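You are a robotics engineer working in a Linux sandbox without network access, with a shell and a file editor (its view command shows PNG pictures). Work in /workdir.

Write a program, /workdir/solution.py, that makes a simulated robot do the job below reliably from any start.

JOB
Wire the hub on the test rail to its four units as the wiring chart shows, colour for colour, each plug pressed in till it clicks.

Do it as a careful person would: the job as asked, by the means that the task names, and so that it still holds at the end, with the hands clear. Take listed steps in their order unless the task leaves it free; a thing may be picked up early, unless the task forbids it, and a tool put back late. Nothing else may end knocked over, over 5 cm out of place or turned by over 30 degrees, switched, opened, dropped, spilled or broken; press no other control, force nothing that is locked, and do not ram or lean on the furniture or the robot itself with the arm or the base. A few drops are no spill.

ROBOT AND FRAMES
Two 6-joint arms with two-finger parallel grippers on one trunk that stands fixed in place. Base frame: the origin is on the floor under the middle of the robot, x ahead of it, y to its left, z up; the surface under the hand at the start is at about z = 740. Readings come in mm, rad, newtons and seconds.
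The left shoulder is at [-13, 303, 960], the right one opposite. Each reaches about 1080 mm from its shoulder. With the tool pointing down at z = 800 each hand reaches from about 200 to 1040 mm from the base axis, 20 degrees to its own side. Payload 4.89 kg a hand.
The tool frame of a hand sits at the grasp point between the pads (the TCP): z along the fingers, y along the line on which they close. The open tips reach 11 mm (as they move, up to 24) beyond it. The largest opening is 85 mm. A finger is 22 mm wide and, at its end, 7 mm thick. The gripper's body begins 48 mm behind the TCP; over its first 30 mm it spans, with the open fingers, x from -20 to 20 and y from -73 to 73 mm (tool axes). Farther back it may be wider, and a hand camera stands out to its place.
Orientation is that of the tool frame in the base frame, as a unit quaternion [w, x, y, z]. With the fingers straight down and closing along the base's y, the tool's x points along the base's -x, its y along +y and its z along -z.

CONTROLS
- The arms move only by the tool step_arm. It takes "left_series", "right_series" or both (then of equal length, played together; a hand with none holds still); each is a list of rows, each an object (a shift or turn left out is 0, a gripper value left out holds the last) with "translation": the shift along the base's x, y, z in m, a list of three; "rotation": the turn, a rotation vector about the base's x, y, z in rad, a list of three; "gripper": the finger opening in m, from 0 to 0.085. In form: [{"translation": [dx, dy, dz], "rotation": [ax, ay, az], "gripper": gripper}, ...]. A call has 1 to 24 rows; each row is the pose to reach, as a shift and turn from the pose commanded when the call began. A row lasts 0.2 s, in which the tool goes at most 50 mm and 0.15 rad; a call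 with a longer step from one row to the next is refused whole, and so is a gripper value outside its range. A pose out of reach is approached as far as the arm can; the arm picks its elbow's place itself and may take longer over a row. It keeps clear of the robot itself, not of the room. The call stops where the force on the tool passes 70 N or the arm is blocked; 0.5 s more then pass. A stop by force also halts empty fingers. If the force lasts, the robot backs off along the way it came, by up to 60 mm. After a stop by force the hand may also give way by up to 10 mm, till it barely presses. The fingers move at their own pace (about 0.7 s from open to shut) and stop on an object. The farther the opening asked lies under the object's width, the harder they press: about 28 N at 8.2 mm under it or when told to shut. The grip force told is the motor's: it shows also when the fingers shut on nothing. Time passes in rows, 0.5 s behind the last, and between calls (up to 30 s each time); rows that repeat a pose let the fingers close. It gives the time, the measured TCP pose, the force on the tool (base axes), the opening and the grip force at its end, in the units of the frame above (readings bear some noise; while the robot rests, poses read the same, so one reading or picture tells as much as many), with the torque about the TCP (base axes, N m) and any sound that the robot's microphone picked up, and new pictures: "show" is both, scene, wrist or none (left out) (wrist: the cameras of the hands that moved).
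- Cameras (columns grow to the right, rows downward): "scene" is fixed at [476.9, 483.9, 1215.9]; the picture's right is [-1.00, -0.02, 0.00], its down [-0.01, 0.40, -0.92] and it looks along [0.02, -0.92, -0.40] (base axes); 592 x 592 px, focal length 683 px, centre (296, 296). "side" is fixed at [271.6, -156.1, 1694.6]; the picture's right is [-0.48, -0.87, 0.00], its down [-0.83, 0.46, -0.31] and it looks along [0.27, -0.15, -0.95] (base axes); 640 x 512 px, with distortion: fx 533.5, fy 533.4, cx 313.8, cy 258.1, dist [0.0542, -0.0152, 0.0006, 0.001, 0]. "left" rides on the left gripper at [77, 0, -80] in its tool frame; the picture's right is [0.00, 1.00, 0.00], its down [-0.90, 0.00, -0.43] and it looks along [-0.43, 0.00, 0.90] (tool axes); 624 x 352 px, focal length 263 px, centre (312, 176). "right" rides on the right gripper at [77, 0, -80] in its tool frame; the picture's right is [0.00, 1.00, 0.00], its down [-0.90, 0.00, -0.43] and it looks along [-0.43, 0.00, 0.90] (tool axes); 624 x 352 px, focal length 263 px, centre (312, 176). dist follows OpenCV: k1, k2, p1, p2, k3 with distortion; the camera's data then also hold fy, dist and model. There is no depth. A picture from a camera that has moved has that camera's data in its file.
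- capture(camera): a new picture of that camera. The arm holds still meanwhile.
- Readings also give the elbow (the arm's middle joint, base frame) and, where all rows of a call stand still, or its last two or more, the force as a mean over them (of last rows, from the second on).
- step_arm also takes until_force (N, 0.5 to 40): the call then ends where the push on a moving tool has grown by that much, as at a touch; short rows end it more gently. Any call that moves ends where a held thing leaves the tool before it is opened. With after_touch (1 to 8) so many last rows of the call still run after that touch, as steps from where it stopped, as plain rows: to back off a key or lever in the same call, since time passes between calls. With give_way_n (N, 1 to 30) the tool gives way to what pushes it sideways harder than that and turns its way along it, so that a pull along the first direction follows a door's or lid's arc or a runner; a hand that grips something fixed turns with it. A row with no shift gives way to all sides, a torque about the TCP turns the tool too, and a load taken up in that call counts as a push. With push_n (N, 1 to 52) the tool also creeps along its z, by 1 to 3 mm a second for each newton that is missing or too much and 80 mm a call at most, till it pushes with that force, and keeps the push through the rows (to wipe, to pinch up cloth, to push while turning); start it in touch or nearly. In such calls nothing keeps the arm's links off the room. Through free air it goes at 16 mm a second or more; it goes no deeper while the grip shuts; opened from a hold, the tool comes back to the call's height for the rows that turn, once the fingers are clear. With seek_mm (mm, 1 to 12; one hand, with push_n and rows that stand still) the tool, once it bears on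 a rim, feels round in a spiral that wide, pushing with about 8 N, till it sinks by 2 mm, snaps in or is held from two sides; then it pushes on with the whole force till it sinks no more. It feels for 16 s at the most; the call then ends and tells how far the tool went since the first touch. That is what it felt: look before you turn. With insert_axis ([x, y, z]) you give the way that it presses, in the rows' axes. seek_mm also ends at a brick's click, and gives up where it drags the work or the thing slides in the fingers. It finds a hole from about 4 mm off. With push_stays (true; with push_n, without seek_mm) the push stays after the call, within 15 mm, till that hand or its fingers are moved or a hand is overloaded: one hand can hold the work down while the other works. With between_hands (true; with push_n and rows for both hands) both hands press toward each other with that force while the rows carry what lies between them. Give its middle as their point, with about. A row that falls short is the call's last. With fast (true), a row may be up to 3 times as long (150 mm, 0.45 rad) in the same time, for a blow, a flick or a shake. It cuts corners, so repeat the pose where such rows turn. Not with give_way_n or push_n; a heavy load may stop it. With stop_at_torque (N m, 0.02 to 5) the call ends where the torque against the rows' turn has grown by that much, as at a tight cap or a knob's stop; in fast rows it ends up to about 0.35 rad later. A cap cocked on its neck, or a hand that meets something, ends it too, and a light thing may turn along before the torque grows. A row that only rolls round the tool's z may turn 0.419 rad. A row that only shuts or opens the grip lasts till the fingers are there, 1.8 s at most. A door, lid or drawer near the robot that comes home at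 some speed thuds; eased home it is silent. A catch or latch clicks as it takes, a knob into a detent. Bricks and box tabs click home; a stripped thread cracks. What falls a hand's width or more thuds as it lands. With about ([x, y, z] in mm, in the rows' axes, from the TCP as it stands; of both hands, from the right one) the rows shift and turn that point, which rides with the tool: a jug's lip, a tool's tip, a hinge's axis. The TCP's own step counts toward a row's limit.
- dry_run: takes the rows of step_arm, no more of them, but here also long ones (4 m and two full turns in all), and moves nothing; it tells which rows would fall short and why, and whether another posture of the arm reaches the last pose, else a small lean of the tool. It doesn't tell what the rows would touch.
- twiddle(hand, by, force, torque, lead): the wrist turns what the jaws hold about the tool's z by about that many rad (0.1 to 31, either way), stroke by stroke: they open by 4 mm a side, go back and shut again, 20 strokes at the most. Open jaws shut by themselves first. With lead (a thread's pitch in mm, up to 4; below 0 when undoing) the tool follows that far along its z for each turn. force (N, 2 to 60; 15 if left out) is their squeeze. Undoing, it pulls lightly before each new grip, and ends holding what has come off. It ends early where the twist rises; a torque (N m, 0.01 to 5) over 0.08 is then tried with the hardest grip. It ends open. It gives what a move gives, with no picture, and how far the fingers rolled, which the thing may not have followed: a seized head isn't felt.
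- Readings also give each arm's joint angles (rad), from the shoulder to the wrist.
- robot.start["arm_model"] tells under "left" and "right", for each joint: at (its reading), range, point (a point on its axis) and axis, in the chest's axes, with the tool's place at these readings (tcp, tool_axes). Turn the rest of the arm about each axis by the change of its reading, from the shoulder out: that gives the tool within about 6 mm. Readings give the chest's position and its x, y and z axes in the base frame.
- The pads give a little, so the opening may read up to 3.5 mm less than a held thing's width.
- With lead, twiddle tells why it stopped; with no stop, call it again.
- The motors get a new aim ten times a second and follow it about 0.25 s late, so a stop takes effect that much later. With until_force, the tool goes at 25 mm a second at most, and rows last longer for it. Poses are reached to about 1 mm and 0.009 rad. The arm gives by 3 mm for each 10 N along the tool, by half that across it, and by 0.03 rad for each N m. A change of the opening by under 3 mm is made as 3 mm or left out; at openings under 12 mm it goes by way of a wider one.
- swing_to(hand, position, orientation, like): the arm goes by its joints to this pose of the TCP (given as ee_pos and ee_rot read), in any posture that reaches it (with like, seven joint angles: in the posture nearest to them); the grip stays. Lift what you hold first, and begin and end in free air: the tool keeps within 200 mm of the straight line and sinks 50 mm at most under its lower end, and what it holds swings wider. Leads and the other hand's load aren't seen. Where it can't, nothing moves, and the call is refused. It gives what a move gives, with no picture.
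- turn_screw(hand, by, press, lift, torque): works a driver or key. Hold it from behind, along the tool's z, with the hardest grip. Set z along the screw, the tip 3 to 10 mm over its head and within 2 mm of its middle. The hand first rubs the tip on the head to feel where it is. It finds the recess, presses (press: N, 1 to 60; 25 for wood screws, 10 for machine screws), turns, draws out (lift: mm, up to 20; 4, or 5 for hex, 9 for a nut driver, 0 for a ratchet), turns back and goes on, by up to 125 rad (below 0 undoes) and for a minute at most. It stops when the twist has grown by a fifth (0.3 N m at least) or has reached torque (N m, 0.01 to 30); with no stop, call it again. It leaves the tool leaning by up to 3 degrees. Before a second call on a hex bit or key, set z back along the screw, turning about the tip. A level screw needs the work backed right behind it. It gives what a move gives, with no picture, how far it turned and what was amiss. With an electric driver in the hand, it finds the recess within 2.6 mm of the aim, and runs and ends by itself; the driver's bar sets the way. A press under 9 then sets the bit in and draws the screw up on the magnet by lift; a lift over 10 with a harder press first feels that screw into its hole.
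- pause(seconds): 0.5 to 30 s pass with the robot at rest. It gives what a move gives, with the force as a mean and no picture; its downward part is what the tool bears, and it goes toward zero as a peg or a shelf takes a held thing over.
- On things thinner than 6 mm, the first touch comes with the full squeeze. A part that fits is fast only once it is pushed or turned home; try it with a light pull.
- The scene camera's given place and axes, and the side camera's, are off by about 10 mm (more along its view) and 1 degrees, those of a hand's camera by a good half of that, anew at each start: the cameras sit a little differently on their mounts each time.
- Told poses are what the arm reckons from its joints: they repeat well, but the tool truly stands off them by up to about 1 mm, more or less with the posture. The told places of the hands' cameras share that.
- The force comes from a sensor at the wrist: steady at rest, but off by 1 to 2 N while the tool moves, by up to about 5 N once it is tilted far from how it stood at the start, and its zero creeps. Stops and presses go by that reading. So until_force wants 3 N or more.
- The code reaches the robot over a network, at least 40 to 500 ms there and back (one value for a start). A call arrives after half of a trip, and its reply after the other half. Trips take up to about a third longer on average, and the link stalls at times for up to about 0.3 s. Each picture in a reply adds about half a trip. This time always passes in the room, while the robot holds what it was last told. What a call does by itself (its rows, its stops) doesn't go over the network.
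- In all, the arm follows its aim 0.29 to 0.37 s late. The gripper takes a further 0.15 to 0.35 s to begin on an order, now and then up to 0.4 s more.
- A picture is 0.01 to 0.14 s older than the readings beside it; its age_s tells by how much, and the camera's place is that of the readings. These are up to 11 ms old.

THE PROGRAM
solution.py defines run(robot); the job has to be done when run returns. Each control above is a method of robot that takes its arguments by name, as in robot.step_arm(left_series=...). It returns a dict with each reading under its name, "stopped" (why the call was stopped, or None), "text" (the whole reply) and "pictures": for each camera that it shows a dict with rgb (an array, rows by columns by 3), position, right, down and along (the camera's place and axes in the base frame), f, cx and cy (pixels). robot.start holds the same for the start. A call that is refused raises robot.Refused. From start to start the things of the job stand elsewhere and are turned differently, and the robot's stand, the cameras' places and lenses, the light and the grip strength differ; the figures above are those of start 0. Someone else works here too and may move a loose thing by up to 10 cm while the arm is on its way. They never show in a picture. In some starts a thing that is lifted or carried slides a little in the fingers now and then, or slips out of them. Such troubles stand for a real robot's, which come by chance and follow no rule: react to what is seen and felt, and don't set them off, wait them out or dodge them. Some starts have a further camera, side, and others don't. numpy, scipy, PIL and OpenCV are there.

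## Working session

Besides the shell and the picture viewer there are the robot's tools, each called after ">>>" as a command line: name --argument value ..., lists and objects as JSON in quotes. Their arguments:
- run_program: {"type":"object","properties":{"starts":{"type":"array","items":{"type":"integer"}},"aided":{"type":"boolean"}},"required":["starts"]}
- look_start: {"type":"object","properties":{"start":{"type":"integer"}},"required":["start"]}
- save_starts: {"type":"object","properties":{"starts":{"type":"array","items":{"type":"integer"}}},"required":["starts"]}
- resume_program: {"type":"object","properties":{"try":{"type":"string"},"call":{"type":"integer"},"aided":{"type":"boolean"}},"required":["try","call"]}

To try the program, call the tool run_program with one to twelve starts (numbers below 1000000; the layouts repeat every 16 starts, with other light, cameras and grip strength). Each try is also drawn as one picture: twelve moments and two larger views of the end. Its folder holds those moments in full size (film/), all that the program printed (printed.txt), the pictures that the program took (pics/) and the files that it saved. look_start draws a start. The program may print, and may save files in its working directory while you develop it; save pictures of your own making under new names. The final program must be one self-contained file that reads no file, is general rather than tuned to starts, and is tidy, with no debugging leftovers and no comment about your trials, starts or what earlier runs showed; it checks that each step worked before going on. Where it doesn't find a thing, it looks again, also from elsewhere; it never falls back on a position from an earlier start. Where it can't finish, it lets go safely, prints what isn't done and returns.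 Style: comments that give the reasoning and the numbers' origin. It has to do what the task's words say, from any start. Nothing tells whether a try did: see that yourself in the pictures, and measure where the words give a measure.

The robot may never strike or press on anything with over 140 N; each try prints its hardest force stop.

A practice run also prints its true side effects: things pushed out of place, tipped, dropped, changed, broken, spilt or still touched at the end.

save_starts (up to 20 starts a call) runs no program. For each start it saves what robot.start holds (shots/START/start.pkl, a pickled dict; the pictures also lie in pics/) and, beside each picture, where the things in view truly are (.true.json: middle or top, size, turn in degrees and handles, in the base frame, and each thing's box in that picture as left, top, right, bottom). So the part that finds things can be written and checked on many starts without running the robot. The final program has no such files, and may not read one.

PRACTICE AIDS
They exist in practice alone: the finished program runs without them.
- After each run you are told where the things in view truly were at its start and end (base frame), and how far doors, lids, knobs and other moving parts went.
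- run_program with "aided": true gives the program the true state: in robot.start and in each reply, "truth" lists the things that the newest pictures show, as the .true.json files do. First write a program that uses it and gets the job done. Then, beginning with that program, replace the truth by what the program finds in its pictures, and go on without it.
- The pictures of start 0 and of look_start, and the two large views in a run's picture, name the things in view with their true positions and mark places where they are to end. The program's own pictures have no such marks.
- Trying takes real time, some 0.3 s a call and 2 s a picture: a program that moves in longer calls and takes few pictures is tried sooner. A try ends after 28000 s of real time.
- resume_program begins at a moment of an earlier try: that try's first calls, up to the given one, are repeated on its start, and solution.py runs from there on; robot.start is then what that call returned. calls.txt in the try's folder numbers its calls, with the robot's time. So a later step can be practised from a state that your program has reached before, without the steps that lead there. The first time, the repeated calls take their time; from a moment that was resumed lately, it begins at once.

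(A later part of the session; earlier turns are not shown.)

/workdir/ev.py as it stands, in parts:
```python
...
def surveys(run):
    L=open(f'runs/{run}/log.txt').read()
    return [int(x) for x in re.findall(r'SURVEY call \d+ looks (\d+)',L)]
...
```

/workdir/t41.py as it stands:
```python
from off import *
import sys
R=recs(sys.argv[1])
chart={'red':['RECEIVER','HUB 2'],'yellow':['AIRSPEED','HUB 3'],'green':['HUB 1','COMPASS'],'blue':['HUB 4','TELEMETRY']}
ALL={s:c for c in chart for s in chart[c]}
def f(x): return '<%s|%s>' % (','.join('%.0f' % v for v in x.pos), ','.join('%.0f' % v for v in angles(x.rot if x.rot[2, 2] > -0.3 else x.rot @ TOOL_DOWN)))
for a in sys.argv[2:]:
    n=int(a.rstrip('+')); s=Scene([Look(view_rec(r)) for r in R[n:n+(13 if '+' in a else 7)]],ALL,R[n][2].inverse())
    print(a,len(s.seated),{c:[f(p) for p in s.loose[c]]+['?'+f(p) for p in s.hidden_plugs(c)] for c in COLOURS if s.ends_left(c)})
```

```bash
cd /workdir; ls runs | grep -E '^(056|057)_' | xargs -P2 -I{} sh -c 'python mkrec.py {} >/dev/null 2>&1'; python - <<'E'
import glob,re
for d in sorted(glob.glob('/workdir/runs/05[67]_start*')):
    S=open(d+'/surveys.txt').read().strip().split('\n')
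    picks=[re.findall(r'\((.*?)\)',l) for l in S if '(' in l]
    at=[p for p in picks if any(int(q.split(',')[0])>-42 and int(q.split(',')[2])>40 for q in p[1:])]
    print(d[-12:],'rounds',len(S),'picks',len(picks),'reached a socket',len(at),'socket y',[p[-1].split(',')[1] for p in at] if len(at)!=8 else '')
E
timeout 400 python t41.py 057_start510 $(cut -d' ' -f1 runs/057_start510/surveys.txt) 2>&1 | tail -32 | tr -d "'" | cut -c1-200; cat runs/05[67]_start*/printed.txt | head
```

```text
056_start496 rounds 13 picks 8 reached a socket 8 socket y 
056_start497 rounds 14 picks 8 reached a socket 8 socket y 
056_start498 rounds 13 picks 8 reached a socket 8 socket y 
056_start499 rounds 13 picks 8 reached a socket 8 socket y 
056_start500 rounds 15 picks 9 reached a socket 8 socket y 
056_start501 rounds 25 picks 10 reached a socket 8 socket y 
056_start502 rounds 20 picks 9 reached a socket 9 socket y ['18', '205', '205', '51', '-124', '125', '-17', '-205', '-51']
056_start503 rounds 13 picks 8 reached a socket 8 socket y 
057_start504 rounds 13 picks 8 reached a socket 8 socket y 
057_start505 rounds 14 picks 9 reached a socket 8 socket y 
057_start506 rounds 13 picks 8 reached a socket 8 socket y 
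057_start507 rounds 13 picks 8 reached a socket 8 socket y 
057_start508 rounds 13 picks 8 reached a socket 8 socket y 
057_start509 rounds 13 picks 8 reached a socket 8 socket y 
057_start510 rounds 32 picks 12 reached a socket 11 socket y ['125', '-16', '51', '-124', '18', '17', '205', '-50', '-206', '-205', '-124']
057_start511 rounds 14 picks 8 reached a socket 8 socket y 
8 0 {red: [<-89,-111,5|-17,-0,0>, <-83,-68,5|-19,-0,0>], yellow: [<-121,205,5|-32,-0,0>, <-147,164,5|-32,-0,0>], green: [<-176,-144,5|-28,-0,0>, <-178,-164,5|-17,-0,0>], blue: [<-73,27,5|22,-0,0>, <-8
15 0 {red: [<-88,-111,5|-17,-0,0>, <-83,-68,6|-20,-3,-1>], yellow: [<-178,178,5|-12,-0,0>, <-177,231,5|-10,-0,0>], green: [<-178,-163,5|-17,-0,0>, <-176,-143,5|-28,-0,0>], blue: [<-87,73,5|22,-0,0>, <
22 0 {red: [<-178,-59,5|-22,-0,0>, <-175,-7,5|-24,-0,0>], yellow: [<-178,178,5|-12,-0,0>, <-177,231,5|-10,-0,0>], green: [<-176,-143,5|-27,-0,0>, <-178,-163,5|-17,-0,0>], blue: [<-192,13,5|-14,-0,0>, 
29 0 {red: [<-178,-57,5|-14,-0,0>, <-181,-5,5|-14,-6,1>], yellow: [<-178,178,5|-12,-0,0>, <-177,230,5|-10,-0,0>], green: [<-176,-144,5|-27,-0,0>, <-178,-163,5|-17,-0,0>], blue: [<-201,12,5|-4,-0,0>, <
36 0 {red: [<-179,-57,5|-14,-0,0>, <-181,-5,5|-14,-6,2>], yellow: [<-178,178,5|-12,-0,0>, <-177,231,5|-10,-0,0>], green: [<-184,-161,5|-17,-0,0>, <-187,-127,5|-26,-0,0>], blue: [<-182,86,5|2,-0,0>, <-
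45+ 1 {red: [<-178,-57,5|-14,-0,0>, <-181,-5,5|-15,-0,0>], yellow: [<-149,247,5|82,-0,0>], green: [<-184,-161,5|-16,-0,0>, <-187,-127,5|-26,-0,0>], blue: [<-201,12,5|-4,-0,0>, <-182,81,11|-17,18,55>]}
60 2 {red: [<-179,-57,5|-15,-0,0>, <-181,-5,5|-14,-6,1>], green: [<-184,-161,5|-17,-0,0>, <-187,-127,5|-26,-0,0>], blue: [<-182,86,5|1,-0,0>, <-201,12,5|-4,-0,0>]}
67 2 {red: [<-147,-89,5|-1,-0,0>, <-133,-76,6|-19,-6,-2>], green: [<-184,-160,5|-15,-0,0>, <-182,-128,5|-21,-0,0>], blue: [<-176,87,5|27,-0,0>, <-151,-58,5|-9,-0,0>]}
74 2 {red: [<-237,55,5|-68,-0,0>, <-237,29,5|-57,-0,0>], green: [<-182,-128,5|-20,-0,0>, <-184,-160,5|-14,-0,0>], blue: [<-210,46,5|-45,-0,0>, <-163,89,5|-39,-0,0>]}
83 3 {red: [<-205,61,5|-52,-0,0>, <-200,39,9|-35,11,-58>], green: [<-207,-82,5|-89,-0,0>], blue: [<-162,89,5|-39,-0,0>, <-178,57,5|-34,-0,0>]}
92 4 {red: [<-194,36,5|-32,-0,0>, <-204,60,5|-51,-0,0>], blue: [<-177,57,5|-33,-0,0>, <-163,89,5|-40,-0,0>]}
99 4 {red: [<-197,55,5|-42,-0,0>, <-230,10,5|-36,-0,0>], blue: [<-162,89,5|-37,-0,0>, <-175,57,5|-26,-0,0>]}
108 5 {red: [<-109,97,7|54,-1,-13>], blue: [<-152,117,5|53,-0,0>, <-122,109,5|70,-0,0>]}
115 5 {red: [<-159,124,9|40,-3,-8>], blue: [<-187,149,5|36,-0,0>, <-177,130,6|73,-2,7>]}
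122 5 {red: [<-144,156,7|52,-4,-7>], blue: [<-186,162,5|53,-0,0>, <-163,159,5|79,-0,0>]}
129 5 {red: [<-103,122,6|32,-4,-6>], blue: [<-186,164,5|59,-0,0>, <-120,131,5|61,-0,0>]}
136 5 {red: [<-227,23,11|77,-2,-10>], blue: [<-250,41,5|66,-0,0>, <-243,13,11|106,28,7>]}
143 5 {red: [<-200,42,8|69,-6,-8>], blue: [<-254,42,5|77,-0,0>, <-219,32,5|103,-0,0>]}
150 5 {red: [<-210,117,7|72,-7,-9>], blue: [<-282,92,5|95,-0,0>, <-228,106,5|104,-0,0>]}
158+ 4 {red: [<-186,181,8|23,-18,1>, <-274,205,5|18,-0,0>], blue: [<-297,111,5|128,-0,0>, ?<-175,56,2|-37,-0,0>]}
173 5 {red: [<-277,134,5|103,-0,0>], blue: [<-254,128,5|139,-0,0>, <-260,108,5|116,-0,0>]}
180 5 {red: [<-195,138,5|80,-0,0>], blue: [<-177,124,5|117,-0,0>, <-190,107,5|91,-0,0>]}
187 5 {red: [<-150,200,5|52,-0,0>], blue: [<-183,128,5|89,-0,0>, <-165,129,5|114,-0,0>]}
196 6 {blue: [<-181,128,5|89,-0,0>, <-163,129,5|114,-0,0>]}
203 6 {blue: [<-168,108,5|80,-0,0>, <-189,93,5|47,-0,0>]}
210 6 {blue: [<-192,153,5|24,-0,0>, <-171,149,5|49,-0,0>]}
219 7 {blue: [<-117,21,5|112,-0,0>]}
226+ 6 {green: [<-68,-100,5|-39,-0,0>], blue: [<-102,19,5|107,-0,0>]}
241 7 {green: [<-57,-161,9|-59,-2,21>]}
248+ 6 {green: [<-178,-84,5|-81,-0,0>], blue: [<-134,-180,8|-64,2,-86>]}
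263 7 {green: [<-178,-84,5|-81,-0,0>]}
272 8 {}
```

View /workdir/runs/057_start510/film.png

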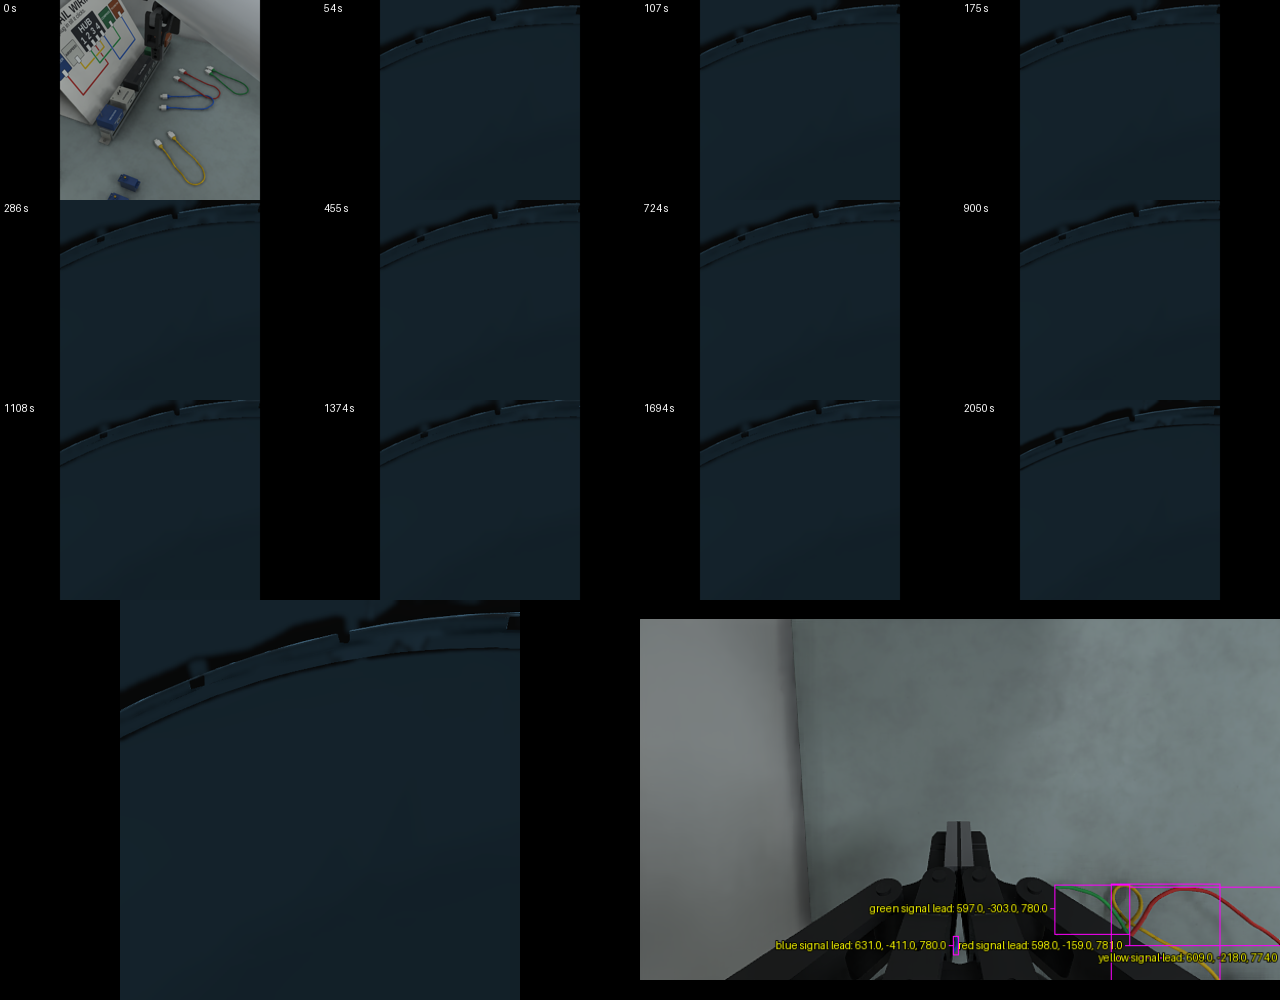

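```bash
cd /workdir && cmp solution.py keep/final_056.py && cmp solution.py runs/057_start511/solution.py && echo "same as tested"; grep -n -i -E 'open\(|pickle|truth|debug|\bstart [0-9]|layout' solution.py; grep -n 'print(' solution.py; python -m py_compile solution.py && echo compiles
```

```text
same as tested
1577:        print("Not done:", reason, "- still empty:", ", ".join(s for s in SOCKETS if s not in job.seated))
compiles
```

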